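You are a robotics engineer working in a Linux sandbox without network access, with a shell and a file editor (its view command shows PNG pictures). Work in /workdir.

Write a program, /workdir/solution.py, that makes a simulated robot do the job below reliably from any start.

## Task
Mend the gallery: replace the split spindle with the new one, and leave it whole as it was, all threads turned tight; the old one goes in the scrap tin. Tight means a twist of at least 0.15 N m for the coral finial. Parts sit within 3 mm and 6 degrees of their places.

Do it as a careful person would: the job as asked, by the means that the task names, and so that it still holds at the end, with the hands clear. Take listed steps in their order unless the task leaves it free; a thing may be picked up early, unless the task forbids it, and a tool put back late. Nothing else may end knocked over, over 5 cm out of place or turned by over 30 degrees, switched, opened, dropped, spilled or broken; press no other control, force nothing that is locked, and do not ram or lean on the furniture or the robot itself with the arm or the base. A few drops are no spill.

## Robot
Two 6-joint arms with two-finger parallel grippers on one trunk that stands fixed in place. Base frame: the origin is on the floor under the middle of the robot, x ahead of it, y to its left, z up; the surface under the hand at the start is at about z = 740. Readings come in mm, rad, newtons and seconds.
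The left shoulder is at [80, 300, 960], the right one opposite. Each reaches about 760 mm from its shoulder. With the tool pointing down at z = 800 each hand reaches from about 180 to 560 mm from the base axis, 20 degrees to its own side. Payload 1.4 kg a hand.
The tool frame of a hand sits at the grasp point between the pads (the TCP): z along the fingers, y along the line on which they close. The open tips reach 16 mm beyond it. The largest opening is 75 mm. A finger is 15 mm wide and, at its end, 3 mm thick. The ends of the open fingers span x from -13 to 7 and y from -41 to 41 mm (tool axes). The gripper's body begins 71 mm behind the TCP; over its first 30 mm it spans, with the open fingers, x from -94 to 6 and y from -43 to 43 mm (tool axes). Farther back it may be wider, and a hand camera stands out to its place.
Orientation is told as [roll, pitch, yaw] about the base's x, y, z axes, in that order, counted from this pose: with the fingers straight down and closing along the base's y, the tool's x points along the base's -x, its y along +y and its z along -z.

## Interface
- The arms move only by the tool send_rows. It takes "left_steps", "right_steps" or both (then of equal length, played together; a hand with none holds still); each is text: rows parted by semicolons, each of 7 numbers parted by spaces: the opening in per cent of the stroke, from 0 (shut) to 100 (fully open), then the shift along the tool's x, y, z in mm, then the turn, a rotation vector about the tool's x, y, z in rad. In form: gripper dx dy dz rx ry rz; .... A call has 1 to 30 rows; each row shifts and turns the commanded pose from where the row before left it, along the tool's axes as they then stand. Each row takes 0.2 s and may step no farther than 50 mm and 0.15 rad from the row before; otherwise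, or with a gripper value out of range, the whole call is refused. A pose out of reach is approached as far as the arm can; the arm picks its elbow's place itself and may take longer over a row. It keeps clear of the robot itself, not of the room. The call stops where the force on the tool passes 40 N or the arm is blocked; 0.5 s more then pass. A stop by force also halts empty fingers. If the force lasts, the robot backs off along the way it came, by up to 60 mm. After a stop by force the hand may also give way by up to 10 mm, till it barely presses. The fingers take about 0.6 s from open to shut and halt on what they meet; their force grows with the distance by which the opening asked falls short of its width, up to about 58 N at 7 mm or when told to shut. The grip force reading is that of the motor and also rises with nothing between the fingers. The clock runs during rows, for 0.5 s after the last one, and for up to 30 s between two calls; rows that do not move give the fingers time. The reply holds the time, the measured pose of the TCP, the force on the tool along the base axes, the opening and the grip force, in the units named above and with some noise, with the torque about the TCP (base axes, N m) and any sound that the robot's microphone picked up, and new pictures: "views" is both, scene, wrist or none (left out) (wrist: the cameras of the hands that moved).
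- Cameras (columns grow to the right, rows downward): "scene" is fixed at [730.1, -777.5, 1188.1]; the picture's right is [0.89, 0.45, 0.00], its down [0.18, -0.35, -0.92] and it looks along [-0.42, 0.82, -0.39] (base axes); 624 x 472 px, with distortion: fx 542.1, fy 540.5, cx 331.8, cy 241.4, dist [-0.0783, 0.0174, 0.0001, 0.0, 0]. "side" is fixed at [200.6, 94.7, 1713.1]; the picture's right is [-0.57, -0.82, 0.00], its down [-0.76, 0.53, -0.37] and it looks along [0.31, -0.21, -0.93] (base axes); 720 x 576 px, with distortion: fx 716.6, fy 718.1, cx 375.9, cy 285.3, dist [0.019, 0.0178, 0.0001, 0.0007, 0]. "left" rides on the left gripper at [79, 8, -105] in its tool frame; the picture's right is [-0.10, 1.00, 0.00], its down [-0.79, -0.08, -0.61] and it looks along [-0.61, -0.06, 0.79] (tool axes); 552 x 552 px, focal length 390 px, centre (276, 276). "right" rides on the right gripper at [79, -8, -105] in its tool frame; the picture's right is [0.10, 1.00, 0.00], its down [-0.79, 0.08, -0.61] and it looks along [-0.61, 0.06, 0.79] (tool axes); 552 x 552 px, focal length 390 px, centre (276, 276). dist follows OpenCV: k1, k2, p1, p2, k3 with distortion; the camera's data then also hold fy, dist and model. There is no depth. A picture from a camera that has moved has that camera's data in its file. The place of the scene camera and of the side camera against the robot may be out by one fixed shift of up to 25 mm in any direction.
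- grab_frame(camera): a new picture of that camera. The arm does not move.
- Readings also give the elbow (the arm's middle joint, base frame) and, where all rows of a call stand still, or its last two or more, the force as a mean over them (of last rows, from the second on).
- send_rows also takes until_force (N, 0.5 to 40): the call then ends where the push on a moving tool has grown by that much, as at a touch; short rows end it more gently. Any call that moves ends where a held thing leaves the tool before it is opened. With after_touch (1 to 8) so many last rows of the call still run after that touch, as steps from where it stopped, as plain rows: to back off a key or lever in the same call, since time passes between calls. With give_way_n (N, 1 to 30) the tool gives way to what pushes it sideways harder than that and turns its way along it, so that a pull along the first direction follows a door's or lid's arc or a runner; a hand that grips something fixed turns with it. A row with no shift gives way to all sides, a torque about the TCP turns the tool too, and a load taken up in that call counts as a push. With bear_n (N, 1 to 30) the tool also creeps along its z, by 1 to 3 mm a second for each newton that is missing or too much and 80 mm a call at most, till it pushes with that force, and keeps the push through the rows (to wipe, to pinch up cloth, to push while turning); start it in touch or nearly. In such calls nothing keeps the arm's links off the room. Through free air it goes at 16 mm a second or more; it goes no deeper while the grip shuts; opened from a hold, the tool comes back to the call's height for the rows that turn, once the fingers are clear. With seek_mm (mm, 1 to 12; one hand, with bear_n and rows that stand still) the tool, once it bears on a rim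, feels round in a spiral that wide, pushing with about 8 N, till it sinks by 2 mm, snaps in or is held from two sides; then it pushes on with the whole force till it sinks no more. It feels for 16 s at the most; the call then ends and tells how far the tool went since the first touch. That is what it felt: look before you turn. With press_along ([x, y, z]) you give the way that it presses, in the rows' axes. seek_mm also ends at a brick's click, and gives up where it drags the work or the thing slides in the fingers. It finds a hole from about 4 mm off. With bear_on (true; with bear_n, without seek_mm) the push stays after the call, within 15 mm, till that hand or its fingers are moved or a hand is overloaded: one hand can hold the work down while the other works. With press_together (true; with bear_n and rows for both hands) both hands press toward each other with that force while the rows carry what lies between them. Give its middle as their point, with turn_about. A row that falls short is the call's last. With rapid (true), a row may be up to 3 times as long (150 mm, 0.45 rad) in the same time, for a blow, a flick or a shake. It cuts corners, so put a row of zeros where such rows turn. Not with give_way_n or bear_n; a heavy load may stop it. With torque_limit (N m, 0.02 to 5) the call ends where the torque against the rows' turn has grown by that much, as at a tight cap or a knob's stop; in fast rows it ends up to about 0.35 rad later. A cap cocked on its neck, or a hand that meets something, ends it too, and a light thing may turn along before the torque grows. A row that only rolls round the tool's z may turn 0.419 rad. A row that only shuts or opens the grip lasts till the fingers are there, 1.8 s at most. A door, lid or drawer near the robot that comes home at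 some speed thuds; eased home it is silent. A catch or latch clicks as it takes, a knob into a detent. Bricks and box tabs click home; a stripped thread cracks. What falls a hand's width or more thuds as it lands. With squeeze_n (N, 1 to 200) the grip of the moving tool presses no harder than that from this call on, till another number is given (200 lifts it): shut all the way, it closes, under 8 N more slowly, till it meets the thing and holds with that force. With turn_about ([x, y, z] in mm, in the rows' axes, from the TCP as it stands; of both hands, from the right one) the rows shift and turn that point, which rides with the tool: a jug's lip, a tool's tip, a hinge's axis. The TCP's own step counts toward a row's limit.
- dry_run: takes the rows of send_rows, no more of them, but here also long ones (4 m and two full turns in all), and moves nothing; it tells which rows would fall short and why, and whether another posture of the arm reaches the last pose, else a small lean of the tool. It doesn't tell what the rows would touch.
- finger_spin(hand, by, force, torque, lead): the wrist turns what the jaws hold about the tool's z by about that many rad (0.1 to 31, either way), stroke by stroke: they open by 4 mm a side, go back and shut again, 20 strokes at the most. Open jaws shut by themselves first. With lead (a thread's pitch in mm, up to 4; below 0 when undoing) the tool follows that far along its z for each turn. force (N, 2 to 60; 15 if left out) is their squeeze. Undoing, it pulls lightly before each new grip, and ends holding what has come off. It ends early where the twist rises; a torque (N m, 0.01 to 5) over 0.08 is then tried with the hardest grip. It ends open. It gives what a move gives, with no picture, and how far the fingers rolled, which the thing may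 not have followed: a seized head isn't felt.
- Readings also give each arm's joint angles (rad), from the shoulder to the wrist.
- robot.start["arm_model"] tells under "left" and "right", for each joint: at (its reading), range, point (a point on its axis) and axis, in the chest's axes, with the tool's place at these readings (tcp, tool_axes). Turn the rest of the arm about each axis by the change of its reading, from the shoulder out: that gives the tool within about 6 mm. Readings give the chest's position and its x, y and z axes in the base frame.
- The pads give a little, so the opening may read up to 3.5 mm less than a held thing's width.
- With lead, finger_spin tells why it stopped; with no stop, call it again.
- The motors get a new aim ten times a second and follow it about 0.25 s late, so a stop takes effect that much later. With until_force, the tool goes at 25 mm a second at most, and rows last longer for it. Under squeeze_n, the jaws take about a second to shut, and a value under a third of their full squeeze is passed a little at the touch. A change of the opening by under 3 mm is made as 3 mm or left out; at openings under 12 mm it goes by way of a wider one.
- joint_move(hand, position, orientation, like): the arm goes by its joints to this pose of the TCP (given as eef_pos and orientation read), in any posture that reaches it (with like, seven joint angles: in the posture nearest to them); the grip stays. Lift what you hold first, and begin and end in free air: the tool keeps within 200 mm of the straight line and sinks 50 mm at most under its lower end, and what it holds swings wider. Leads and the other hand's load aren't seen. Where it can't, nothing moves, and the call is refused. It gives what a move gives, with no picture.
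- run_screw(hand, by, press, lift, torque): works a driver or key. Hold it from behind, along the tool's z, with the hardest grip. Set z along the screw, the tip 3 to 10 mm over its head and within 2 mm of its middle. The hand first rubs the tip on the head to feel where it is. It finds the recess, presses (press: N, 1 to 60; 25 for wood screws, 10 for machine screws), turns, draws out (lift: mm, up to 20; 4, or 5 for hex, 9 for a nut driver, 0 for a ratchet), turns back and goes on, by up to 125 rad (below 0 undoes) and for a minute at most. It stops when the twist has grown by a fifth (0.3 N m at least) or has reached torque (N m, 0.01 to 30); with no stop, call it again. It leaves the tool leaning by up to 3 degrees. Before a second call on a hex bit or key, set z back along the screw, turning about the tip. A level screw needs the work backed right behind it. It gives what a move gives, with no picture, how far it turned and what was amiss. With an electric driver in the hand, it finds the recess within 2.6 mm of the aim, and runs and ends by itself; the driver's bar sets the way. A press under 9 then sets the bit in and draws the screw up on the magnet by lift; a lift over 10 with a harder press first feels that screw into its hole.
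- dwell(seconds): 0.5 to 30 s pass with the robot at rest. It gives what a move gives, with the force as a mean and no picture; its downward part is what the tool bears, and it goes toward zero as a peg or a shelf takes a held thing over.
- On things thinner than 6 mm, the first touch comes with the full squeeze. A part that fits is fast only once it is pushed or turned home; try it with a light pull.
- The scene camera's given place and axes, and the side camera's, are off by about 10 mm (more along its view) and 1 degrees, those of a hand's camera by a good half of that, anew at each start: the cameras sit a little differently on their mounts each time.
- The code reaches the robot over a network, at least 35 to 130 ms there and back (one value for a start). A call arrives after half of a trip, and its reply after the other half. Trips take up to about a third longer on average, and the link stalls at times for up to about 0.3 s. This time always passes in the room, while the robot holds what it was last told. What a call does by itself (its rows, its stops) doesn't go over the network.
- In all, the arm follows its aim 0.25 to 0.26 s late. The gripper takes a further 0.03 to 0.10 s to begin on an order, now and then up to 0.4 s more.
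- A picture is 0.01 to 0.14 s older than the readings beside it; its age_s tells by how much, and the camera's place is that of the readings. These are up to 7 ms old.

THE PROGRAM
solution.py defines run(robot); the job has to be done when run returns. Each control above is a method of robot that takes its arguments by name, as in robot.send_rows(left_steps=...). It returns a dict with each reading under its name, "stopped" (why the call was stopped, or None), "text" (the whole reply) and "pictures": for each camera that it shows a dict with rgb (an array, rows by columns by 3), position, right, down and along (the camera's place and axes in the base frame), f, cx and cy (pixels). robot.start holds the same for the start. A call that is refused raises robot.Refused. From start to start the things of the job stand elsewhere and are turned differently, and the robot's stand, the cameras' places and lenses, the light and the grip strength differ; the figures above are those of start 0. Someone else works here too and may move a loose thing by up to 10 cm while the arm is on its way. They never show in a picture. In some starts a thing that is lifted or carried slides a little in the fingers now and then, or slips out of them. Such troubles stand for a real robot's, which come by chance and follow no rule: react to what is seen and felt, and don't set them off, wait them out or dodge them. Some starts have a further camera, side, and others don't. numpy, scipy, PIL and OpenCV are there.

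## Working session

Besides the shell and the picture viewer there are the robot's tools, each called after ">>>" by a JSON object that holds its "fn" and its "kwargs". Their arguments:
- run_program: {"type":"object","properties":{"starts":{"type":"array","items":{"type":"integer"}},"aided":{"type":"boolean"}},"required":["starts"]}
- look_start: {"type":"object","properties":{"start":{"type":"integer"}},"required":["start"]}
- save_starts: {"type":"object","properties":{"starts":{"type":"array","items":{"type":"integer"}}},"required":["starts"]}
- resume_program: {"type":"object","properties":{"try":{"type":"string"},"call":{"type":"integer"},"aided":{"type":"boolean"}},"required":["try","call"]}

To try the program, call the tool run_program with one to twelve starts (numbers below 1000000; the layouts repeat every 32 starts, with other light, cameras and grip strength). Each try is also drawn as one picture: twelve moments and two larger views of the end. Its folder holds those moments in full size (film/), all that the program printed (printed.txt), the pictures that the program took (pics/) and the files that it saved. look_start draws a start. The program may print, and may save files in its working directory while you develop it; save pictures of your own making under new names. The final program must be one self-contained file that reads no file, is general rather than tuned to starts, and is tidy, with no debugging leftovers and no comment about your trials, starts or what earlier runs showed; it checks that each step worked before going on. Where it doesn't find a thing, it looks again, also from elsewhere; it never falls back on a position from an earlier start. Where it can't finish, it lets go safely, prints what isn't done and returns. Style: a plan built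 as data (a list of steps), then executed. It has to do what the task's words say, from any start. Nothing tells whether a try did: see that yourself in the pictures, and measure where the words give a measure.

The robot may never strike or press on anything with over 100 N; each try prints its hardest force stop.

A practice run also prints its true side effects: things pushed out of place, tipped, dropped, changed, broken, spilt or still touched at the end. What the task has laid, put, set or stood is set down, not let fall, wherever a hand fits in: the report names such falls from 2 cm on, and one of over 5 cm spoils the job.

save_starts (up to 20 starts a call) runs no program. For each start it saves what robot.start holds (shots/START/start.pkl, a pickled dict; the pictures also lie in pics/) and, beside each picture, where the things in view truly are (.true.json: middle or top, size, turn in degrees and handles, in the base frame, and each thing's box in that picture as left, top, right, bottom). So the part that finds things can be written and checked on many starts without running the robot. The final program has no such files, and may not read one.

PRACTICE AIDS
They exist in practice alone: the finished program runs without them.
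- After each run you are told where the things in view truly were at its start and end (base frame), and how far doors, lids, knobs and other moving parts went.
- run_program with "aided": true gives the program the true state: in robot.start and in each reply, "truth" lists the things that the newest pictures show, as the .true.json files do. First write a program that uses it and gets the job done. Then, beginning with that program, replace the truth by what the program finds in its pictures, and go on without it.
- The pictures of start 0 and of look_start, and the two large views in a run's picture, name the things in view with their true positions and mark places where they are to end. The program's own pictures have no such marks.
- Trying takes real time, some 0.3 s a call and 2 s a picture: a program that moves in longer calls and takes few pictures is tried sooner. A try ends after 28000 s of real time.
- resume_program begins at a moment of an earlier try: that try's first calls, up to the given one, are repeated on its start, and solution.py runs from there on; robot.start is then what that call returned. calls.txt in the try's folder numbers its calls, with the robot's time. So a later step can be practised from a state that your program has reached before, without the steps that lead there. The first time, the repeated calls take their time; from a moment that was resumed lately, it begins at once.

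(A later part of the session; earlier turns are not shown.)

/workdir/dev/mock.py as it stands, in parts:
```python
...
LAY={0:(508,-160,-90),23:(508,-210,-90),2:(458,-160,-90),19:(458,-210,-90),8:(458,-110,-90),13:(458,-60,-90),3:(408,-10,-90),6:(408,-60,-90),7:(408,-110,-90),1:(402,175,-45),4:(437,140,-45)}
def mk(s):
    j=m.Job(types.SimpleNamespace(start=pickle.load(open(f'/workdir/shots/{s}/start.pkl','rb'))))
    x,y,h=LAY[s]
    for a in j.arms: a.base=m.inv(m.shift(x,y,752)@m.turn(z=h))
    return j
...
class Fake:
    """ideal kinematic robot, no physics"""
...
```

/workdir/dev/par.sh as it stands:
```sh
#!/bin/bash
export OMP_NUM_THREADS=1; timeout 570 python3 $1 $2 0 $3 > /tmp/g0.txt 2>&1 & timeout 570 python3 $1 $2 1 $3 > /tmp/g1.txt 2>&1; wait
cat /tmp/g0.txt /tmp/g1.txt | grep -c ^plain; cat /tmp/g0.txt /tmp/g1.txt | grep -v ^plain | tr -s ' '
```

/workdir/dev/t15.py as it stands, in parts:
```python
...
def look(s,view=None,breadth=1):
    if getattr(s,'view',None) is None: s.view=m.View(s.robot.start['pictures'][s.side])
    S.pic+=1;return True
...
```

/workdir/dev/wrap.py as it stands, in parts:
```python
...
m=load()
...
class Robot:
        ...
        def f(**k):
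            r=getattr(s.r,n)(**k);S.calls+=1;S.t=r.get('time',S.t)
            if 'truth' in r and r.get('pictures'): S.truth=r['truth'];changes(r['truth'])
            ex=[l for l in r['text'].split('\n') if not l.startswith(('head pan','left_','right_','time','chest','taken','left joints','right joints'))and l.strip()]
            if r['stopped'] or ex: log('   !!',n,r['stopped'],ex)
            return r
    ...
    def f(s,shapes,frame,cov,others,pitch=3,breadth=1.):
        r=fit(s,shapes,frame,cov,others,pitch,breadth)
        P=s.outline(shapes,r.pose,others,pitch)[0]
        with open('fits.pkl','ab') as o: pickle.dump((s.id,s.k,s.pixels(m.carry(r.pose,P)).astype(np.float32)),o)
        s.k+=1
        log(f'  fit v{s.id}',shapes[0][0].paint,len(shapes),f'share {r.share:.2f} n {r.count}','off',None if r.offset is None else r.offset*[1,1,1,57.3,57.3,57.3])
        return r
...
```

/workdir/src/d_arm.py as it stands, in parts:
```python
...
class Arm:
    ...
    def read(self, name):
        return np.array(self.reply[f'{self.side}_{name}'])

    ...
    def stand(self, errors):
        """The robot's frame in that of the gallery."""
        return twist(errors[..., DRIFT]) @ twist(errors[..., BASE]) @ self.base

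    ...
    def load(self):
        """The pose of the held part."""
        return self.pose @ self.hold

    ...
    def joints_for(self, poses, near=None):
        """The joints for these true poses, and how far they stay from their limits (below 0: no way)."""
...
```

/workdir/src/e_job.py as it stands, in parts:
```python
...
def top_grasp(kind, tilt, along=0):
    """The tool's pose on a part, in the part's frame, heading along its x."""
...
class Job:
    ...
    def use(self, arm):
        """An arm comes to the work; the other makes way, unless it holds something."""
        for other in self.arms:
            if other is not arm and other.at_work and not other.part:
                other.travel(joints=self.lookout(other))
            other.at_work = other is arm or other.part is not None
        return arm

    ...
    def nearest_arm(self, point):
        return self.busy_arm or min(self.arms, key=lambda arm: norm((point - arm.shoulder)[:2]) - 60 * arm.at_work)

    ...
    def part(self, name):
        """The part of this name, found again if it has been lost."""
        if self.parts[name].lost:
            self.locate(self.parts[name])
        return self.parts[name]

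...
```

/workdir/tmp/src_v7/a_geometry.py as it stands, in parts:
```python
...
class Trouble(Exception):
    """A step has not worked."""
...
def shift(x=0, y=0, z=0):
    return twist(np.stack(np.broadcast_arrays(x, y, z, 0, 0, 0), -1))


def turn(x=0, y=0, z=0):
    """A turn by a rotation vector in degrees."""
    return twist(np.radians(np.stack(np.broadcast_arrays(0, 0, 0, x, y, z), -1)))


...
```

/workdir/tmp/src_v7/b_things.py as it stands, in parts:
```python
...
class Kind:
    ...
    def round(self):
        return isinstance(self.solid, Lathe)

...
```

>>> {"fn": "run_program", "kwargs": {"starts": [353,355,356,364,373,374,376,377,378,380,381,382]}}

```text
start 353: the program ran to its end; ended at 1023 s after 466 calls; force stops 0; side effects: none; picture: runs/026_start353/film.png
truly, at the start (base frame, mm): spindle middle [338.0, 239.0, 822.0], turned -45.0 degrees; spindle middle [575.0, -26.0, 796.0], turned -45.0 degrees; spindle middle [402.0, 175.0, 822.0], turned -45.0 degrees; spindle middle [433.0, 144.0, 822.0], turned -45.0 degrees; spindle middle [465.0, 112.0, 822.0], turned -45.0 degrees; gallery rail middle [402.0, 175.0, 859.0], turned -45.0 degrees; oak capping strip middle [402.0, 175.0, 870.0], turned -45.0 degrees; brass collar middle [303.0, 274.0, 878.0], turned -45.0 degrees; brass collar middle [501.0, 76.0, 878.0], turned -45.0 degrees; coral finial middle [303.0, 274.0, 899.0], turned -45.0 degrees; coral finial middle [501.0, 76.0, 899.0], turned -45.0 degrees; split spindle middle [370.0, 207.0, 822.0], turned -45.0 degrees; gallery leaflet middle [545.0, 358.0, 873.0], turned -47.0 degrees; dresser gallery middle [377.0, 151.0, 822.0], turned -45.0 degrees; repair work board middle [356.0, 129.0, 753.0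], turned -45.0 degrees; scrap tin middle [204.0, 402.0, 764.0], turned -45.0 degrees
truly, at the end (base frame, mm): spindle middle [339.0, 239.0, 822.0], turned -45.0 degrees; spindle middle [371.0, 208.0, 822.0], turned -30.0 degrees; spindle middle [402.0, 176.0, 822.0], turned -45.0 degrees; spindle middle [434.0, 144.0, 822.0], turned -45.0 degrees; spindle middle [466.0, 112.0, 822.0], turned -45.0 degrees; gallery rail middle [403.0, 175.0, 859.0], turned -45.0 degrees; oak capping strip middle [403.0, 175.0, 870.0], turned -45.0 degrees; brass collar middle [303.0, 274.0, 878.0], turned -45.0 degrees; brass collar middle [501.0, 76.0, 878.0], turned -45.0 degrees; coral finial middle [303.0, 275.0, 899.0], turned -94.0 degrees; coral finial middle [501.0, 76.0, 899.0], turned -150.0 degrees; split spindle middle [200.0, 399.0, 763.0], turned -105.0 degrees; scrap tin middle [204.0, 402.0, 764.0], turned -45.0 degrees; gallery leaflet middle [545.0, 358.0, 873.0], turned -47.0 degrees; dresser gallery middle [377.0, 151.0, 822.0], turned -45.0 degrees; paint-spattered t-shirt middle [326.0, 628.0, 780.0], its own corners (two of the hem, then the upper outer ends) [[236.0, 551.0, 742.0], [321.0, 650.0, 741.0], [329.0, 481.0, 741.0], [226.0, 625.0, 741.0]], the middle of its top edge [438.0, 705.0, 746.0], 13% lying open
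The gallery is mended.

start 355: the program ran to its end; ended at 1010 s after 464 calls; force stops 0; side effects: none; picture: runs/026_start355/film.png
truly, at the start (base frame, mm): spindle middle [408.0, 80.0, 822.0], turned -90.0 degrees; spindle middle [388.0, -275.0, 796.0], turned -90.0 degrees; spindle middle [408.0, -10.0, 822.0], turned -90.0 degrees; spindle middle [408.0, -55.0, 822.0], turned -90.0 degrees; spindle middle [408.0, -100.0, 822.0], turned -90.0 degrees; gallery rail middle [408.0, -10.0, 859.0], turned -90.0 degrees; oak capping strip middle [408.0, -10.0, 870.0], turned -90.0 degrees; brass collar middle [408.0, 130.0, 878.0], turned -90.0 degrees; brass collar middle [408.0, -150.0, 878.0], turned -90.0 degrees; coral finial middle [408.0, 130.0, 899.0], turned -90.0 degrees; coral finial middle [408.0, -150.0, 899.0], turned -90.0 degrees; split spindle middle [408.0, 35.0, 822.0], turned -90.0 degrees; scrap tray top [428.0, 290.0, 756.0], turned -90.0 degrees; scrap tin middle [428.0, 290.0, 764.0], turned -90.0 degrees; paint-spattered t-shirt middle [675.0, 364.0, 780.0], its own corners (two of the hem, then the upper outer ends) [[557.0, 373.0, 742.0], [686.0, 383.0, 741.0], [573.0, 258.0, 741.0], [602.0, 433.0, 741.0]], the middle of its top edge [808.0, 338.0, 746.0], 13% lying open; repair work board middle [343.0, -10.0, 753.0], turned -90.0 degrees
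truly, at the end (base frame, mm): spindle middle [409.0, 80.0, 822.0], turned -90.0 degrees; spindle middle [409.0, 35.0, 822.0], turned -60.0 degrees; spindle middle [409.0, -10.0, 822.0], turned -90.0 degrees; spindle middle [409.0, -55.0, 822.0], turned -90.0 degrees; spindle middle [409.0, -100.0, 822.0], turned -90.0 degrees; gallery rail middle [409.0, -11.0, 859.0], turned -90.0 degrees; oak capping strip middle [409.0, -10.0, 870.0], turned -90.0 degrees; brass collar middle [409.0, 129.0, 878.0], turned -97.0 degrees; brass collar middle [408.0, -151.0, 878.0], turned -81.0 degrees; coral finial middle [410.0, 130.0, 899.0], turned -150.0 degrees; coral finial middle [409.0, -150.0, 899.0], turned -151.0 degrees; split spindle middle [430.0, 282.0, 764.0], turned -165.0 degrees; scrap tray top [428.0, 290.0, 756.0], turned -90.0 degrees; scrap tin middle [428.0, 290.0, 764.0], turned -90.0 degrees
The gallery is mended.

start 356: the program ran to its end; ended at 1389 s after 715 calls; force stops 0; side effects: none; picture: runs/026_start356/film.png
truly, at the start (base frame, mm): spindle middle [373.0, 204.0, 822.0], turned -45.0 degrees; spindle middle [610.0, -62.0, 796.0], turned -45.0 degrees; spindle middle [437.0, 140.0, 822.0], turned -45.0 degrees; spindle middle [469.0, 108.0, 822.0], turned -45.0 degrees; spindle middle [501.0, 76.0, 822.0], turned -45.0 degrees; gallery rail middle [437.0, 140.0, 859.0], turned -45.0 degrees; oak capping strip middle [437.0, 140.0, 870.0], turned -45.0 degrees; brass collar middle [338.0, 239.0, 878.0], turned -45.0 degrees; brass collar middle [536.0, 41.0, 878.0], turned -45.0 degrees; coral finial middle [338.0, 239.0, 899.0], turned -45.0 degrees; coral finial middle [536.0, 41.0, 899.0], turned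 -45.0 degrees; split spindle middle [405.0, 172.0, 822.0], turned -45.0 degrees; scrap tray top [239.0, 366.0, 756.0], turned -45.0 degrees; gallery leaflet middle [582.0, 327.0, 873.0], turned -44.0 degrees; scrap tin middle [239.0, 366.0, 764.0], turned -45.0 degrees; dresser gallery middle [412.0, 115.0, 822.0], turned -45.0 degrees
truly, at the end (base frame, mm): spindle middle [375.0, 205.0, 822.0], turned -46.0 degrees; spindle middle [406.0, 173.0, 822.0], turned -31.0 degrees; spindle middle [438.0, 140.0, 822.0], turned -46.0 degrees; spindle middle [469.0, 108.0, 822.0], turned -45.0 degrees; spindle middle [501.0, 76.0, 822.0], turned -45.0 degrees; gallery rail middle [437.0, 141.0, 859.0], turned -46.0 degrees; oak capping strip middle [438.0, 141.0, 870.0], turned -46.0 degrees; brass collar middle [339.0, 240.0, 878.0], turned -32.0 degrees; brass collar middle [537.0, 40.0, 878.0], turned -30.0 degrees; coral finial middle [340.0, 240.0, 899.0], turned -61.0 degrees; coral finial middle [536.0, 40.0, 899.0], turned -140.0 degrees; split spindle middle [235.0, 367.0, 764.0], turned -106.0 degrees; scrap tray top [239.0, 366.0, 756.0], turned -45.0 degrees; scrap tin middle [239.0, 366.0, 764.0], turned -45.0 degrees; paint-spattered t-shirt middle [362.0, 593.0, 780.0], its own corners (two of the hem, then the upper outer ends) [[272.0, 516.0, 742.0], [356.0, 615.0, 741.0], [364.0, 446.0, 741.0], [261.0, 590.0, 741.0]], the middle of its top edge [474.0, 669.0, 746.0], 13% lying open; gallery leaflet middle [582.0, 327.0, 873.0], turned -44.0 degrees
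put on cap: the cap will not go in
put on cap: the cap will not go in
The gallery is mended.

start 364: the program ran to its end; ended at 1194 s after 496 calls; force stops 0; side effects: none; picture: runs/026_start364/film.png
truly, at the start (base frame, mm): spindle middle [458.0, -70.0, 822.0], turned -90.0 degrees; spindle middle [438.0, -425.0, 796.0], turned -90.0 degrees; spindle middle [458.0, -160.0, 822.0], turned -90.0 degrees; spindle middle [458.0, -205.0, 822.0], turned -90.0 degrees; spindle middle [458.0, -250.0, 822.0], turned -90.0 degrees; gallery rail middle [458.0, -160.0, 859.0], turned -90.0 degrees; oak capping strip middle [458.0, -160.0, 870.0], turned -90.0 degrees; brass collar middle [458.0, -20.0, 878.0], turned -90.0 degrees; brass collar middle [458.0, -300.0, 878.0], turned -90.0 degrees; coral finial middle [458.0, -20.0, 899.0], turned -90.0 degrees; coral finial middle [458.0, -300.0, 899.0], turned -90.0 degrees; split spindle middle [458.0, -115.0, 822.0], turned -90.0 degrees; scrap tray top [478.0, 140.0, 756.0], turned -90.0 degrees; dresser gallery middle [423.0, -160.0, 822.0], turned -90.0 degrees; repair work board middle [393.0, -160.0, 753.0], turned -90.0 degrees; scrap tin middle [478.0, 140.0, 764.0], turned -90.0 degrees
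truly, at the end (base frame, mm): spindle middle [458.0, -70.0, 822.0], turned -90.0 degrees; spindle middle [459.0, -115.0, 822.0], turned -45.0 degrees; spindle middle [458.0, -160.0, 822.0], turned -90.0 degrees; spindle middle [458.0, -205.0, 822.0], turned -90.0 degrees; spindle middle [458.0, -250.0, 822.0], turned -90.0 degrees; gallery rail middle [458.0, -161.0, 859.0], turned -90.0 degrees; oak capping strip middle [458.0, -161.0, 870.0], turned -90.0 degrees; brass collar middle [458.0, -20.0, 878.0], turned -100.0 degrees; brass collar middle [458.0, -301.0, 878.0], turned -72.0 degrees; coral finial middle [459.0, -20.0, 899.0], turned -75.0 degrees; coral finial middle [458.0, -300.0, 899.0], turned -120.0 degrees; split spindle middle [486.0, 147.0, 764.0], turned -45.0 degrees; scrap tray top [478.0, 140.0, 756.0], turned -90.0 degrees; dresser gallery middle [424.0, -160.0, 822.0], turned -90.0 degrees; repair work board middle [393.0, -160.0, 753.0], turned -90.0 degrees; scrap tin middle [478.0, 140.0, 764.0], turned -90.0 degrees
take off cap: stopped in row 6 (right hand): the held thing left the tool; the commanded pose is now the measured one
The gallery is mended.

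start 373: the program ran to its end; ended at 1055 s after 493 calls; force stops 0; side effects: none; picture: runs/026_start373/film.png
truly, at the start (base frame, mm): spindle middle [408.0, 30.0, 822.0], turned -90.0 degrees; spindle middle [388.0, -325.0, 796.0], turned -90.0 degrees; spindle middle [408.0, -60.0, 822.0], turned -90.0 degrees; spindle middle [408.0, -105.0, 822.0], turned -90.0 degrees; spindle middle [408.0, -150.0, 822.0], turned -90.0 degrees; gallery rail middle [408.0, -60.0, 859.0], turned -90.0 degrees; oak capping strip middle [408.0, -60.0, 870.0], turned -90.0 degrees; brass collar middle [408.0, 80.0, 878.0], turned -90.0 degrees; brass collar middle [408.0, -200.0, 878.0], turned -90.0 degrees; coral finial middle [408.0, 80.0, 899.0], turned -90.0 degrees; coral finial middle [408.0, -200.0, 899.0], turned -90.0 degrees; split spindle middle [408.0, -15.0, 822.0], turned -90.0 degrees; scrap tray top [428.0, 240.0, 756.0], turned -90.0 degrees; scrap tin middle [428.0, 240.0, 764.0], turned -90.0 degrees; dresser gallery middle [373.0, -60.0, 822.0], turned -90.0 degrees; repair work board middle [343.0, -60.0, 753.0], turned -90.0 degrees
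truly, at the end (base frame, mm): spindle middle [409.0, 30.0, 822.0], turned -90.0 degrees; spindle middle [409.0, -16.0, 822.0], turned -61.0 degrees; spindle middle [408.0, -60.0, 822.0], turned -90.0 degrees; spindle middle [408.0, -105.0, 822.0], turned -90.0 degrees; spindle middle [408.0, -150.0, 822.0], turned -90.0 degrees; gallery rail middle [408.0, -61.0, 859.0], turned -90.0 degrees; oak capping strip middle [409.0, -60.0, 870.0], turned -90.0 degrees; brass collar middle [409.0, 81.0, 878.0], turned -88.0 degrees; brass collar middle [407.0, -201.0, 878.0], turned -77.0 degrees; coral finial middle [409.0, 80.0, 899.0], turned 45.0 degrees; coral finial middle [408.0, -200.0, 899.0], turned -157.0 degrees; split spindle middle [428.0, 234.0, 764.0], turned -15.0 degrees; scrap tray top [428.0, 240.0, 756.0], turned -90.0 degrees; scrap tin middle [428.0, 240.0, 764.0], turned -90.0 degrees; repair work board middle [343.0, -60.0, 753.0], turned -90.0 degrees; dresser gallery middle [374.0, -60.0, 822.0], turned -90.0 degrees
The gallery is mended.

start 374: the program ran to its end; ended at 2879 s after 803 calls; force stops 0; side effects: none; picture: runs/026_start374/film.png
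truly, at the start (base frame, mm): spindle middle [508.0, -70.0, 822.0], turned -90.0 degrees; spindle middle [488.0, -425.0, 796.0], turned -90.0 degrees; spindle middle [508.0, -160.0, 822.0], turned -90.0 degrees; spindle middle [508.0, -205.0, 822.0], turned -90.0 degrees; spindle middle [508.0, -250.0, 822.0], turned -90.0 degrees; gallery rail middle [508.0, -160.0, 859.0], turned -90.0 degrees; oak capping strip middle [508.0, -160.0, 870.0], turned -90.0 degrees; brass collar middle [508.0, -20.0, 878.0], turned -90.0 degrees; brass collar middle [508.0, -300.0, 878.0], turned -90.0 degrees; coral finial middle [508.0, -20.0, 899.0], turned -90.0 degrees; coral finial middle [508.0, -300.0, 899.0], turned -90.0 degrees; split spindle middle [508.0, -115.0, 822.0], turned -90.0 degrees; scrap tray top [528.0, 140.0, 756.0], turned -90.0 degrees; repair work board middle [443.0, -160.0, 753.0], turned -90.0 degrees; dresser gallery middle [473.0, -160.0, 822.0], turned -90.0 degrees; scrap tin middle [528.0, 140.0, 764.0], turned -90.0 degrees
truly, at the end (base frame, mm): spindle middle [509.0, -70.0, 822.0], turned -89.0 degrees; spindle middle [510.0, -114.0, 822.0], turned -61.0 degrees; spindle middle [510.0, -160.0, 822.0], turned -89.0 degrees; spindle middle [511.0, -205.0, 822.0], turned -89.0 degrees; spindle middle [512.0, -250.0, 822.0], turned -89.0 degrees; gallery rail middle [310.0, -160.0, 767.0], turned -89.0 degrees; oak capping strip middle [354.0, -164.0, 764.0], turned -89.0 degrees; brass collar middle [357.0, 33.0, 755.0], turned -133.0 degrees; brass collar middle [372.0, -426.0, 755.0], turned -100.0 degrees; coral finial middle [435.0, 81.0, 769.0], turned -136.0 degrees; coral finial middle [442.0, -399.0, 769.0], turned -156.0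 degrees; split spindle middle [525.0, 136.0, 764.0], turned 1.0 degrees; scrap tray top [528.0, 140.0, 756.0], turned -90.0 degrees; repair work board middle [443.0, -160.0, 753.0], turned -90.0 degrees; dresser gallery middle [476.0, -160.0, 822.0], turned -89.0 degrees
put on rail: no hand can move the rail
put on rail: no hand can move the rail
put on rail: no hand can move the rail
put on rail: no hand can move the rail
put on rail: stopped in row 9 (right hand): the held thing left the tool; the commanded pose is now the measured one
Not done: put on rail; put on cap; put on left collar; screw on left finial; put on right collar; screw on right finial; clear away

start 376: the program ran to its end; ended at 1195 s after 543 calls; force stops 0; side effects: none; picture: runs/026_start376/film.png
truly, at the start (base frame, mm): spindle middle [508.0, -70.0, 822.0], turned -90.0 degrees; spindle middle [488.0, -425.0, 796.0], turned -90.0 degrees; spindle middle [508.0, -160.0, 822.0], turned -90.0 degrees; spindle middle [508.0, -205.0, 822.0], turned -90.0 degrees; spindle middle [508.0, -250.0, 822.0], turned -90.0 degrees; gallery rail middle [508.0, -160.0, 859.0], turned -90.0 degrees; oak capping strip middle [508.0, -160.0, 870.0], turned -90.0 degrees; brass collar middle [508.0, -20.0, 878.0], turned -90.0 degrees; brass collar middle [508.0, -300.0, 878.0], turned -90.0 degrees; coral finial middle [508.0, -20.0, 899.0], turned -90.0 degrees; coral finial middle [508.0, -300.0, 899.0], turned -90.0 degrees; split spindle middle [508.0, -115.0, 822.0], turned -90.0 degrees; scrap tray top [528.0, 140.0, 756.0], turned -90.0 degrees; repair work board middle [443.0, -160.0, 753.0], turned -90.0 degrees; dresser gallery middle [473.0, -160.0, 822.0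], turned -90.0 degrees; scrap tin middle [528.0, 140.0, 764.0], turned -90.0 degrees
truly, at the end (base frame, mm): spindle middle [508.0, -70.0, 822.0], turned -90.0 degrees; spindle middle [508.0, -115.0, 822.0], turned -45.0 degrees; spindle middle [509.0, -160.0, 822.0], turned -90.0 degrees; spindle middle [509.0, -205.0, 822.0], turned -90.0 degrees; spindle middle [509.0, -250.0, 822.0], turned -90.0 degrees; gallery rail middle [508.0, -161.0, 859.0], turned -89.0 degrees; oak capping strip middle [508.0, -161.0, 870.0], turned -90.0 degrees; brass collar middle [508.0, -19.0, 878.0], turned -88.0 degrees; brass collar middle [509.0, -300.0, 878.0], turned -85.0 degrees; coral finial middle [508.0, -20.0, 899.0], turned -93.0 degrees; coral finial middle [510.0, -300.0, 899.0], turned 109.0 degrees; split spindle middle [526.0, 136.0, 764.0], turned 1.0 degrees; scrap tray top [528.0, 140.0, 756.0], turned -90.0 degrees; repair work board middle [443.0, -160.0, 753.0], turned -90.0 degrees; dresser gallery middle [474.0, -160.0, 822.0], turned -90.0 degrees
The gallery is mended.

start 377: the program ran to its end; ended at 1079 s after 525 calls; force stops 0; side effects: none; picture: runs/026_start377/film.png
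truly, at the start (base frame, mm): spindle middle [458.0, -70.0, 822.0], turned -90.0 degrees; spindle middle [438.0, -425.0, 796.0], turned -90.0 degrees; spindle middle [458.0, -160.0, 822.0], turned -90.0 degrees; spindle middle [458.0, -205.0, 822.0], turned -90.0 degrees; spindle middle [458.0, -250.0, 822.0], turned -90.0 degrees; gallery rail middle [458.0, -160.0, 859.0], turned -90.0 degrees; oak capping strip middle [458.0, -160.0, 870.0], turned -90.0 degrees; brass collar middle [458.0, -20.0, 878.0], turned -90.0 degrees; brass collar middle [458.0, -300.0, 878.0], turned -90.0 degrees; coral finial middle [458.0, -20.0, 899.0], turned -90.0 degrees; coral finial middle [458.0, -300.0, 899.0], turned -90.0 degrees; split spindle middle [458.0, -115.0, 822.0], turned -90.0 degrees; scrap tray top [478.0, 140.0, 756.0], turned -90.0 degrees; dresser gallery middle [423.0, -160.0, 822.0], turned -90.0 degrees; repair work board middle [393.0, -160.0, 753.0], turned -90.0 degrees; scrap tin middle [478.0, 140.0, 764.0], turned -90.0 degrees
truly, at the end (base frame, mm): spindle middle [457.0, -69.0, 822.0], turned -90.0 degrees; spindle middle [458.0, -114.0, 822.0], turned -44.0 degrees; spindle middle [458.0, -159.0, 822.0], turned -90.0 degrees; spindle middle [458.0, -204.0, 822.0], turned -90.0 degrees; spindle middle [458.0, -249.0, 822.0], turned -90.0 degrees; gallery rail middle [457.0, -159.0, 859.0], turned -90.0 degrees; oak capping strip middle [457.0, -159.0, 870.0], turned -90.0 degrees; brass collar middle [457.0, -19.0, 878.0], turned -77.0 degrees; brass collar middle [458.0, -298.0, 878.0], turned -86.0 degrees; coral finial middle [457.0, -19.0, 899.0], turned 180.0 degrees; coral finial middle [458.0, -299.0, 899.0], turned 180.0 degrees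; split spindle middle [483.0, 151.0, 764.0], turned -44.0 degrees; scrap tray top [478.0, 140.0, 756.0], turned -90.0 degrees; repair work board middle [393.0, -160.0, 753.0], turned -90.0 degrees; dresser gallery middle [423.0, -159.0, 822.0], turned -90.0 degrees; scrap tin middle [478.0, 140.0, 764.0], turned -90.0 degrees
put on cap: the cap will not go in
The gallery is mended.

start 378: the program ran to its end; ended at 1190 s after 541 calls; force stops 0; side effects: none; picture: runs/026_start378/film.png
truly, at the start (base frame, mm): spindle middle [458.0, -20.0, 822.0], turned -90.0 degrees; spindle middle [438.0, -375.0, 796.0], turned -90.0 degrees; spindle middle [458.0, -110.0, 822.0], turned -90.0 degrees; spindle middle [458.0, -155.0, 822.0], turned -90.0 degrees; spindle middle [458.0, -200.0, 822.0], turned -90.0 degrees; gallery rail middle [458.0, -110.0, 859.0], turned -90.0 degrees; oak capping strip middle [458.0, -110.0, 870.0], turned -90.0 degrees; brass collar middle [458.0, 30.0, 878.0], turned -90.0 degrees; brass collar middle [458.0, -250.0, 878.0], turned -90.0 degrees; coral finial middle [458.0, 30.0, 899.0], turned -90.0 degrees; coral finial middle [458.0, -250.0, 899.0], turned -90.0 degrees; split spindle middle [458.0, -65.0, 822.0], turned -90.0 degrees; scrap tray top [478.0, 190.0, 756.0], turned -90.0 degrees; scrap tin middle [478.0, 190.0, 764.0], turned -90.0 degrees; repair work board middle [393.0, -110.0, 753.0], turned -90.0 degrees; dresser gallery middle [423.0, -110.0, 822.0], turned -90.0 degrees
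truly, at the end (base frame, mm): spindle middle [459.0, -20.0, 822.0], turned -90.0 degrees; spindle middle [459.0, -65.0, 822.0], turned -44.0 degrees; spindle middle [459.0, -110.0, 822.0], turned -90.0 degrees; spindle middle [459.0, -155.0, 822.0], turned -90.0 degrees; spindle middle [459.0, -200.0, 822.0], turned -90.0 degrees; gallery rail middle [458.0, -110.0, 859.0], turned -90.0 degrees; oak capping strip middle [458.0, -110.0, 870.0], turned -90.0 degrees; brass collar middle [460.0, 30.0, 878.0], turned -100.0 degrees; brass collar middle [458.0, -250.0, 878.0], turned -75.0 degrees; coral finial middle [459.0, 30.0, 899.0], turned -134.0 degrees; coral finial middle [459.0, -250.0, 899.0], turned -175.0 degrees; split spindle middle [477.0, 181.0, 764.0], turned -16.0 degrees; scrap tray top [478.0, 190.0, 756.0], turned -90.0 degrees; scrap tin middle [478.0, 190.0, 764.0], turned -90.0 degrees; repair work board middle [393.0, -110.0, 753.0], turned -90.0 degrees; dresser gallery middle [424.0, -110.0, 822.0], turned -90.0 degrees
put on left collar: the left collar is not where it should be
The gallery is mended.

start 380: the program ran to its end; ended at 1087 s after 490 calls; force stops 0; side effects: none; picture: runs/026_start380/film.png
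truly, at the start (base frame, mm): spindle middle [458.0, -20.0, 822.0], turned -90.0 degrees; spindle middle [438.0, -375.0, 796.0], turned -90.0 degrees; spindle middle [458.0, -110.0, 822.0], turned -90.0 degrees; spindle middle [458.0, -155.0, 822.0], turned -90.0 degrees; spindle middle [458.0, -200.0, 822.0], turned -90.0 degrees; gallery rail middle [458.0, -110.0, 859.0], turned -90.0 degrees; oak capping strip middle [458.0, -110.0, 870.0], turned -90.0 degrees; brass collar middle [458.0, 30.0, 878.0], turned -90.0 degrees; brass collar middle [458.0, -250.0, 878.0], turned -90.0 degrees; coral finial middle [458.0, 30.0, 899.0], turned -90.0 degrees; coral finial middle [458.0, -250.0, 899.0], turned -90.0 degrees; split spindle middle [458.0, -65.0, 822.0], turned -90.0 degrees; scrap tray top [478.0, 190.0, 756.0], turned -90.0 degrees; scrap tin middle [478.0, 190.0, 764.0], turned -90.0 degrees; repair work board middle [393.0, -110.0, 753.0], turned -90.0 degrees; dresser gallery middle [423.0, -110.0, 822.0], turned -90.0 degrees
truly, at the end (base frame, mm): spindle middle [460.0, -20.0, 822.0], turned -90.0 degrees; spindle middle [460.0, -65.0, 822.0], turned -45.0 degrees; spindle middle [459.0, -110.0, 822.0], turned -90.0 degrees; spindle middle [459.0, -155.0, 822.0], turned -90.0 degrees; spindle middle [459.0, -200.0, 822.0], turned -90.0 degrees; gallery rail middle [459.0, -111.0, 859.0], turned -90.0 degrees; oak capping strip middle [460.0, -110.0, 870.0], turned -90.0 degrees; brass collar middle [461.0, 29.0, 878.0], turned -91.0 degrees; brass collar middle [460.0, -251.0, 878.0], turned -83.0 degrees; coral finial middle [460.0, 30.0, 899.0], turned -134.0 degrees; coral finial middle [459.0, -250.0, 899.0], turned 172.0 degrees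; split spindle middle [479.0, 180.0, 764.0], turned 0.0 degrees; scrap tray top [478.0, 190.0, 756.0], turned -90.0 degrees; scrap tin middle [478.0, 190.0, 764.0], turned -90.0 degrees; repair work board middle [393.0, -110.0, 753.0], turned -90.0 degrees; dresser gallery middle [425.0, -110.0, 822.0], turned -90.0 degrees
put on right collar: the right collar is not where it should be
The gallery is mended.

start 381: the program ran to its end; ended at 1028 s after 454 calls; force stops 0; side effects: none; picture: runs/026_start381/film.png
truly, at the start (base frame, mm): spindle middle [408.0, -20.0, 822.0], turned -90.0 degrees; spindle middle [388.0, -375.0, 796.0], turned -90.0 degrees; spindle middle [408.0, -110.0, 822.0], turned -90.0 degrees; spindle middle [408.0, -155.0, 822.0], turned -90.0 degrees; spindle middle [408.0, -200.0, 822.0], turned -90.0 degrees; gallery rail middle [408.0, -110.0, 859.0], turned -90.0 degrees; oak capping strip middle [408.0, -110.0, 870.0], turned -90.0 degrees; brass collar middle [408.0, 30.0, 878.0], turned -90.0 degrees; brass collar middle [408.0, -250.0, 878.0], turned -90.0 degrees; coral finial middle [408.0, 30.0, 899.0], turned -90.0 degrees; coral finial middle [408.0, -250.0, 899.0], turned -90.0 degrees; split spindle middle [408.0, -65.0, 822.0], turned -90.0 degrees; scrap tray top [428.0, 190.0, 756.0], turned -90.0 degrees; scrap tin middle [428.0, 190.0, 764.0], turned -90.0 degrees; repair work board middle [343.0, -110.0, 753.0], turned -90.0 degrees; dresser gallery middle [373.0, -110.0, 822.0], turned -90.0 degrees
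truly, at the end (base frame, mm): spindle middle [408.0, -20.0, 822.0], turned -90.0 degrees; spindle middle [408.0, -65.0, 822.0], turned -44.0 degrees; spindle middle [408.0, -110.0, 822.0], turned -90.0 degrees; spindle middle [408.0, -155.0, 822.0], turned -90.0 degrees; spindle middle [408.0, -200.0, 822.0], turned -90.0 degrees; gallery rail middle [407.0, -110.0, 859.0], turned -90.0 degrees; oak capping strip middle [407.0, -111.0, 870.0], turned -90.0 degrees; brass collar middle [408.0, 30.0, 878.0], turned -87.0 degrees; brass collar middle [407.0, -251.0, 878.0], turned -91.0 degrees; coral finial middle [408.0, 30.0, 899.0], turned -116.0 degrees; coral finial middle [408.0, -250.0, 899.0], turned -105.0 degrees; split spindle middle [428.0, 187.0, 764.0], turned -15.0 degrees; scrap tray top [428.0, 190.0, 756.0], turned -90.0 degrees; scrap tin middle [428.0, 190.0, 764.0], turned -90.0 degrees; dresser gallery middle [373.0, -110.0, 822.0], turned -90.0 degrees; repair work board middle [343.0, -110.0, 753.0], turned -90.0 degrees
The gallery is mended.

start 382: the program ran to its end; ended at 1075 s after 473 calls; force stops 0; side effects: none; picture: runs/026_start382/film.png
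truly, at the start (base frame, mm): spindle middle [408.0, -20.0, 822.0], turned -90.0 degrees; spindle middle [388.0, -375.0, 796.0], turned -90.0 degrees; spindle middle [408.0, -110.0, 822.0], turned -90.0 degrees; spindle middle [408.0, -155.0, 822.0], turned -90.0 degrees; spindle middle [408.0, -200.0, 822.0], turned -90.0 degrees; gallery rail middle [408.0, -110.0, 859.0], turned -90.0 degrees; oak capping strip middle [408.0, -110.0, 870.0], turned -90.0 degrees; brass collar middle [408.0, 30.0, 878.0], turned -90.0 degrees; brass collar middle [408.0, -250.0, 878.0], turned -90.0 degrees; coral finial middle [408.0, 30.0, 899.0], turned -90.0 degrees; coral finial middle [408.0, -250.0, 899.0], turned -90.0 degrees; split spindle middle [408.0, -65.0, 822.0], turned -90.0 degrees; scrap tray top [428.0, 190.0, 756.0], turned -90.0 degrees; scrap tin middle [428.0, 190.0, 764.0], turned -90.0 degrees; repair work board middle [343.0, -110.0, 753.0], turned -90.0 degrees; dresser gallery middle [373.0, -110.0, 822.0], turned -90.0 degrees
truly, at the end (base frame, mm): spindle middle [408.0, -20.0, 822.0], turned -90.0 degrees; spindle middle [408.0, -66.0, 822.0], turned -45.0 degrees; spindle middle [408.0, -110.0, 822.0], turned -90.0 degrees; spindle middle [409.0, -155.0, 822.0], turned -90.0 degrees; spindle middle [409.0, -200.0, 822.0], turned -90.0 degrees; gallery rail middle [408.0, -110.0, 859.0], turned -90.0 degrees; oak capping strip middle [408.0, -111.0, 870.0], turned -90.0 degrees; brass collar middle [407.0, 30.0, 878.0], turned -172.0 degrees; brass collar middle [408.0, -250.0, 878.0], turned -87.0 degrees; coral finial middle [408.0, 30.0, 899.0], turned -71.0 degrees; coral finial middle [409.0, -250.0, 899.0], turned -126.0 degrees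; split spindle middle [425.0, 185.0, 764.0], turned -15.0 degrees; scrap tray top [428.0, 190.0, 756.0], turned -90.0 degrees; scrap tin middle [428.0, 190.0, 764.0], turned -90.0 degrees; dresser gallery middle [374.0, -110.0, 822.0], turned -90.0 degrees; repair work board middle [343.0, -110.0, 753.0], turned -90.0 degrees
The gallery is mended.
```

View /workdir/runs/026_start374/film.png

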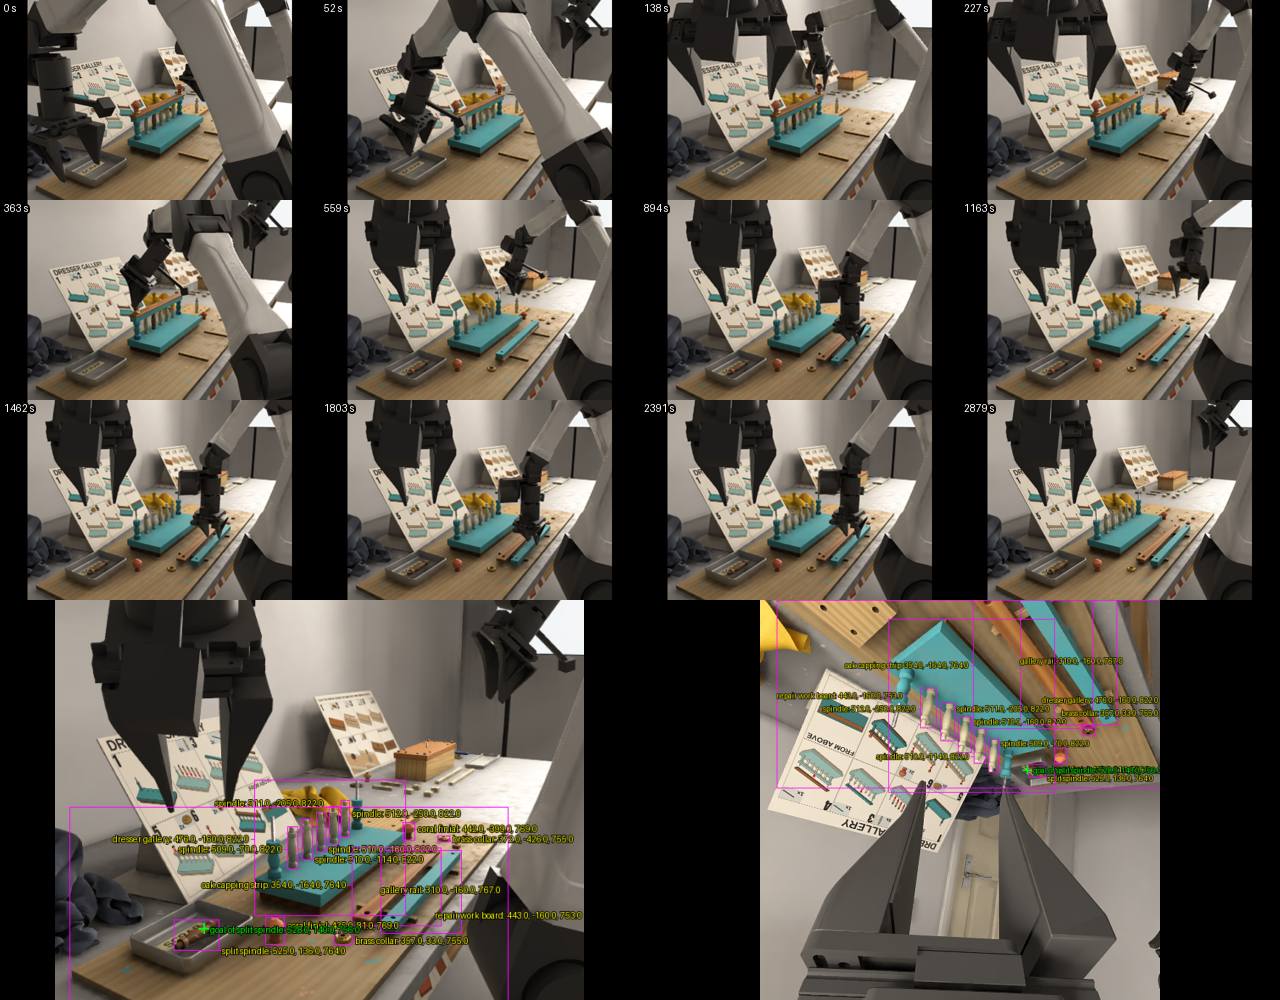

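```bash
cd /workdir; cp solution.py tmp/solution_v7.py; ls runs/026_start374; ls runs/026_start374/pics | wc -l; ls runs/026_start374/pics | head -8; sed -n '1,6p;200,204p' runs/026_start374/calls.txt | cut -c1-250
```

```text
calls.txt
film
film.png
pics
printed.txt
solution.py
644
000_left.json
000_left.png
000_right.json
000_right.png
000_scene.json
000_scene.png
000_side.json
000_side.png
1 5.3 s send_rows
2 9.9 s send_rows
3 12.3 s send_rows
4 12.4 s grab_frame
5 17.6 s send_rows
6 17.8 s grab_frame
200 495.4 s grab_frame
201 498.8 s send_rows
202 501.4 s send_rows
203 501.6 s grab_frame
204 506.2 s send_rows
```

```bash
cd /workdir; ls -d runs/*_start150; ls runs/*_start150/ck* | tail -3; cat dev/t15.py; cat dev/snaps.py
```

```text
runs/011_start150
runs/012_start150
from mock import *
def look(s,view=None,breadth=1):
    if getattr(s,'view',None) is None: s.view=m.View(s.robot.start['pictures'][s.side])
    S.pic+=1;return True
m.Arm.look=look;m.Arm.picture=lambda s:None;m.Arm.look_at_load=lambda s,w=None:True;m.Arm.still_holds=lambda s:True;m.Arm.take_bearings=lambda s,v,b:look(s)
def sight(s,part,pose,cov,breadth=1):
    f=m.Fit(pose,None,None,[1]*99);f.cov=cov
    if part.name=='new spindle' and pose[0,3]>200 and m.norm(pose[:2,3]-(265,-20))>9: f.share=0
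    return f
m.Arm.sight=sight
m.Turning.comes_up=lambda s:s.height>5.6
tk=m.Arm.take_up;pd=m.Arm.put_down
def ht(a):
    P=a.pose;y=P[:3,1];h=np.degrees(np.arctan2(-y[0],y[1]));return f"{h:.0f}/{np.degrees(np.arcsin(-P[2,0])):.0f}/{a.joints_for(P)[1]:.1f}"
def t(s,p,q,g): out.append(f'{p.name.replace(" ","")[:6]}:{s.side[0]} {ht(s)}');tk(s,p,q,g)
def d(s,q): out.append('>'+ht(s)+'@%.0f,%.0f |'%tuple(q[:2,3]));pd(s,q)
m.Arm.take_up=t;m.Arm.put_down=d
def fs(s):
    next(s.views_of([(x,0,68) for x in m.SOCKETS]));s.scene.add('split spindle',m.SPLIT_SPINDLE,s.parts.pop('spindle at -45').home)
m.Job.find_split_spindle=fs
m.log=lambda *a: a[0]=='  turning' and out.append('T%s %.0f %.0f..%.0f'%(a[1][0],*a[2:]))
for s in eval(sys.argv[1]):
    out=[];S.pic=0;x,y,h=LAY[s];m.Job.guess_gallery=lambda self,e,v:m.shift(x,y,752)@m.turn(z=h)
    r=Fake(pickle.load(open(f'/workdir/shots/{s}/start.pkl','rb')));t0=time.time();j=m.Job(r)
    try:
        for a,*dd in m.PLAN: getattr(j,a)(*dd)
    except m.Trouble as e: print('  TROUBLE',a,dd,e,[x.name for x in traceback.extract_tb(e.__traceback__)])
    print(s,LAY[s],f"sim {r.r['time']:.0f} pics {S.pic} cpu {time.time()-t0:.0f}",*out[:int(sys.argv[2])])
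from mock import *
import re
KIND=lambda n:next(k for s,k in (('finial',m.FINIAL),('collar',m.COLLAR),('cap',m.CAP),('rail',m.RAIL),('split',m.SPLIT_SPINDLE),('spindle',m.SPINDLE),('tin',m.TIN)) if s in n)
def load_snap(f,view=True):
    job,x=pickle.load(open(f,'rb'))
    for n,p in job.parts.items():
        q=m.Part(n,KIND(n),p.home);q.pose,q.held,q.lost,q.berths=p.pose,p.held,p.lost,p.berths;job.parts[n]=q
    arm=[a for a in job.arms if a.side==x['side']][0]
    if view: arm.view=m.View(dict(rgb=cv2.imread(f.replace('snap','v').replace('.pkl','.png'))[:,:,::-1].copy(),f=FOC(f,arm.side),cx=276,cy=276,right=(1,0,0),down=(0,1,0),along=(0,0,1),position=(0,0,0)))
    return job,arm,job.parts[x['name']],x
def FOC(f,side):
    import json
    j=json.load(open(sorted(glob.glob(os.path.dirname(f)+f'/pics/*_{side}.json'))[-1]));return j['f']
def cases(run='023'):
    for d in sorted(glob.glob(f'/workdir/runs/{run}_*')):
        for l in open(d+'/log.txt'):
            if 'LANDED' in l:
                n=int(l.split()[-1]);yield d[-3:]+':%d'%n,l.split('LANDED ')[1].split(' (')[0],[f for f in (f'{d}/snap{k:03d}.pkl' for k in range(n-2,n+1)) if os.path.exists(f)]ls: cannot access 'runs/*_start150/ck*': No such file or directory
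```

```bash
cd /workdir/dev; cat mock.py; python3 - <<'EOF'
from mock import *
E={}
for d in sorted(glob.glob('/workdir/runs/02[1345]_*')):
    fs=sorted(glob.glob(d+'/ck*.pkl'),key=lambda f:int(f.split('ck')[-1][:-4]))
    if not fs: continue
    try: k,j=pickle.load(open(fs[-1],'rb'))
    except Exception as e: continue
    E[int(d.split('start')[1])%32]=[np.degrees(a.errors[m.ZEROS]).round(1) for a in j.arms]+[a.stand(a.errors)[:2,3].round() for a in j.arms]
for k in sorted(E): print(k,LAY[k],*E[k])
EOF
```

```text
import sys;sys.path.insert(0,'/workdir/dev')
from wrap import *
LAY={0:(508,-160,-90),23:(508,-210,-90),2:(458,-160,-90),19:(458,-210,-90),8:(458,-110,-90),13:(458,-60,-90),3:(408,-10,-90),6:(408,-60,-90),7:(408,-110,-90),1:(402,175,-45),4:(437,140,-45)}
def mk(s):
    j=m.Job(types.SimpleNamespace(start=pickle.load(open(f'/workdir/shots/{s}/start.pkl','rb'))))
    x,y,h=LAY[s]
    for a in j.arms: a.base=m.inv(m.shift(x,y,752)@m.turn(z=h))
    return j
import wrap
class Fake:
    """ideal kinematic robot, no physics"""
    Refused=ValueError
    def __init__(s,st):
        s.start=st;s.r={k:v for k,v in st.items() if k!='pictures'};s.ch={h:m.Chain(st,h) for h in('left','right')}
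        s.P={h:m.twist(np.r_[st[h+'_eef_pos'],m.Rotation.from_euler('xyz',st[h+'_orientation']).as_rotvec()])@m.DOWN for h in s.ch}
    def send_rows(s,rapid=False,**k):
        s.r=dict(s.r);s.r['text']=''
        for h in s.ch:
            if h+'_steps' in k:
                R=np.array([r.split() for r in k[h+'_steps'].split(';')],float);f=3 if rapid else 1
                assert len(R)<=30 and m.norm(R[:,1:4],axis=1).max()<=50*f and m.norm(R[:,4:],axis=1).max()<=.15*f and 0<=R[:,0].min() and R[:,0].max()<=100,R
                Ps=[]
                for r in R: s.P[h]=s.P[h]@m.twist(r[1:]);Ps.append(s.P[h])
                miss=s.ch[h].inverse(np.array(Ps))[1].max()
                if miss>1: print('   REACH',round(miss),[x.name for x in traceback.extract_stack()[-7:-3]])
                s.r['time']+=.6+.2*len(R);s.r[h+'_eef_pos']=s.P[h][:3,3];s.r[h+'_orientation']=m.Rotation.from_matrix((s.P[h]@m.DOWN)[:3,:3]).as_euler('xyz');s.r[h+'_opening']=R[-1,0]*.75+5*(R[-1,0]<30);s.r[h+'_gripper_force']=20
        for h in s.ch: s.r[h+'_ft_torque']=[0,0,.3]
        return s.r
    def dwell(s,seconds): return s.r
    def grab_frame(s,camera): return dict(pictures=s.start['pictures'],text='',stopped=None)
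0 (508, -160, -90) [ 0.   0.8  0.2  0.3 -0.4  0. ] [ 0.1  0.3  0.1 -0.8  1.4  2. ] [-157. -488.] [-165. -508.]
1 (402, 175, -45) [-0.2  0.3  0.4  2.5 -0.7  0.6] [-0.1  0.6  0.4  1.  -1.1  2.8] [-138. -398.] [-143. -390.]
2 (458, -160, -90) [ 0.   0.2  0.4  2.6  0.5 -2. ] [-0.   0.   0.4 -1.5 -0.7 -1.7] [-158. -440.] [-160. -462.]
3 (408, -10, -90) [ 0.1 -0.1  0.  -5.5  0.5 -1.6] [-0.3  0.5  0.4  1.9 -2.2 -4.2] [ -18. -428.] [ -13. -387.]
4 (437, 140, -45) [-0.4  0.6 -0.3  4.2 -1.7 -0.5] [-0.1  0.5  0.4  4.  -1.7  1.9] [-182. -395.] [-196. -375.]Traceback (most recent call last):
  File "<stdin>", line 9, in <module>
KeyError: 5
```

```bash
cd /workdir/dev; cat > t27.py <<'EOF'
"""Monte Carlo: is the plan feasible under random arm errors?  t27.py "[layouts]" half n"""
import sys
A=sys.argv;sys.argv=[A[0],'[]','0']
exec(open('t15.py').read())
m.Arm.route=lambda s,goal:np.linspace(s.aim,goal,6)
def vo(s,points,arm=None,but=None,count=3):
    arm=s.use(arm or s.nearest_arm(np.mean(points,0)));arm.look();yield arm
m.Job.views_of=vo
asm=m.Arm.assume
def assume(s,b):
    asm(s,b);s.errors[:2]=rng.normal(0,11,2).clip(-24,24);s.errors[m.ZEROS]=np.radians(rng.normal((0,.35,.3,0,0,0),(.25,.3,.25,2.6,1.5,2.2)))
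m.Arm.assume=assume
tk0=m.Job.take
def take(s,part,arm,pose,grasp,caution=1.):
    if caution<1: notes.append(f'{part.name} c{caution}')
    return tk0(s,part,arm,pose,grasp,caution)
m.Job.take=take
def nope(s,part): raise m.Trouble('remedy '+part.name)
m.Job.push=m.Job.turn_up=nope
for s in eval(A[1])[int(A[2])::2]:
  for seed in range(int(A[3])):
    rng=np.random.default_rng(seed+100*s);notes=[]
    out=[];S.pic=0;x,y,h=LAY[s];m.Job.guess_gallery=lambda self,e,v:m.shift(x,y,752)@m.turn(z=h)
    r=Fake(pickle.load(open(f'/workdir/shots/{s}/start.pkl','rb')));t0=time.time();j=m.Job(r)
    try:
        for a,*dd in m.PLAN: getattr(j,a)(*dd)
    except m.Trouble as e: notes.append(f'TROUBLE {a} {dd[:1]} {e}')
    print(*([s,seed,LAY[s],*notes,[a.errors[:2].round() for a in j.arms],f'{time.time()-t0:.0f}s'] if notes else ['plain']),flush=True)
EOF
./par.sh t27.py "[0,23,4,3]" 12
```

```text
47
0 4 (508, -160, -90) rail c0.55 TROUBLE put_on ['rail'] remedy rail [array([ 16., -20.]), array([-21., 12.])] 5s
```

```bash
cd /workdir/dev; OMP_NUM_THREADS=1 python3 - <<'EOF'
from mock import *
j=mk(0);a=j.arms[0];a.errors[:2]=(16,-20)
for K,z in((m.RAIL,100),(m.CAP,114)):
  for side in (0,180):
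    print('side',side)
    for t in range(-20,46,10):
        P=np.array([m.shift(z=z)@m.turn(z=side)@m.top_grasp(K,t,al) for al in range(-100,101,20)])
        q,mg=a.joints_for(P);print(t,mg.round(2))
EOF
```

```text
side 0
-20 [0.15 0.19 0.23 0.27 0.29 0.3  0.3  0.3  0.3  0.29 0.27]
-10 [0.08 0.13 0.17 0.2  0.23 0.25 0.26 0.27 0.27 0.27 0.27]
0 [-1.   -0.04  0.04  0.1   0.14  0.18  0.2   0.22  0.24  0.25  0.25]
10 [-1.   -1.   -1.   -1.    0.01  0.08  0.12  0.16  0.19  0.21  0.23]
20 [-1.   -1.   -1.   -1.   -1.   -1.   -1.    0.05  0.1   0.15  0.18]
30 [-1.   -1.   -1.   -1.   -1.   -1.   -1.   -1.   -1.    0.02  0.08]
40 [-1. -1. -1. -1. -1. -1. -1. -1. -1. -1. -1.]
side 180
-20 [ 0.08  0.01 -1.   -1.   -1.   -1.   -1.   -1.   -1.   -1.   -1.  ]
-10 [ 0.15  0.1   0.04 -0.04 -1.   -1.   -1.   -1.   -1.   -1.   -1.  ]
0 [ 0.19  0.17  0.13  0.08  0.02 -0.08 -1.   -1.   -1.   -1.   -1.  ]
10 [ 0.23  0.21  0.19  0.16  0.13  0.08  0.02 -0.08 -1.   -1.   -1.  ]
20 [ 0.25  0.25  0.24  0.22  0.2   0.17  0.14  0.1   0.04 -0.04 -1.  ]
30 [0.26 0.27 0.27 0.27 0.26 0.24 0.23 0.2  0.17 0.13 0.08]
40 [0.26 0.28 0.29 0.3  0.3  0.3  0.29 0.28 0.27 0.24 0.22]
side 0
-20 [0.15 0.19 0.23 0.26 0.28 0.28 0.29 0.29 0.28 0.28 0.26]
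-10 [0.06 0.11 0.15 0.19 0.21 0.23 0.25 0.26 0.26 0.26 0.26]
0 [-1.   -0.08  0.01  0.08  0.12  0.16  0.19  0.21  0.22  0.23  0.24]
10 [-1.   -1.   -1.   -1.   -0.02  0.05  0.1   0.14  0.17  0.2   0.21]
20 [-1.   -1.   -1.   -1.   -1.   -1.   -1.    0.02  0.07  0.12  0.16]
30 [-1.   -1.   -1.   -1.   -1.   -1.   -1.   -1.   -1.   -1.    0.05]
40 [-1. -1. -1. -1. -1. -1. -1. -1. -1. -1. -1.]
side 180
-20 [ 0.06 -0.01 -1.   -1.   -1.   -1.   -1.   -1.   -1.   -1.   -1.  ]
-10 [ 0.13  0.08  0.02 -1.   -1.   -1.   -1.   -1.   -1.   -1.   -1.  ]
0 [ 0.18  0.15  0.11  0.06 -0.01 -1.   -1.   -1.   -1.   -1.   -1.  ]
10 [ 0.21  0.2   0.17  0.14  0.11  0.06 -0.01 -1.   -1.   -1.   -1.  ]
20 [ 0.24  0.23  0.22  0.21  0.18  0.16  0.12  0.08  0.02 -0.08 -1.  ]
30 [0.25 0.25 0.25 0.25 0.24 0.23 0.21 0.19 0.16 0.12 0.06]
40 [0.25 0.26 0.28 0.28 0.29 0.29 0.28 0.27 0.25 0.23 0.2 ]
```

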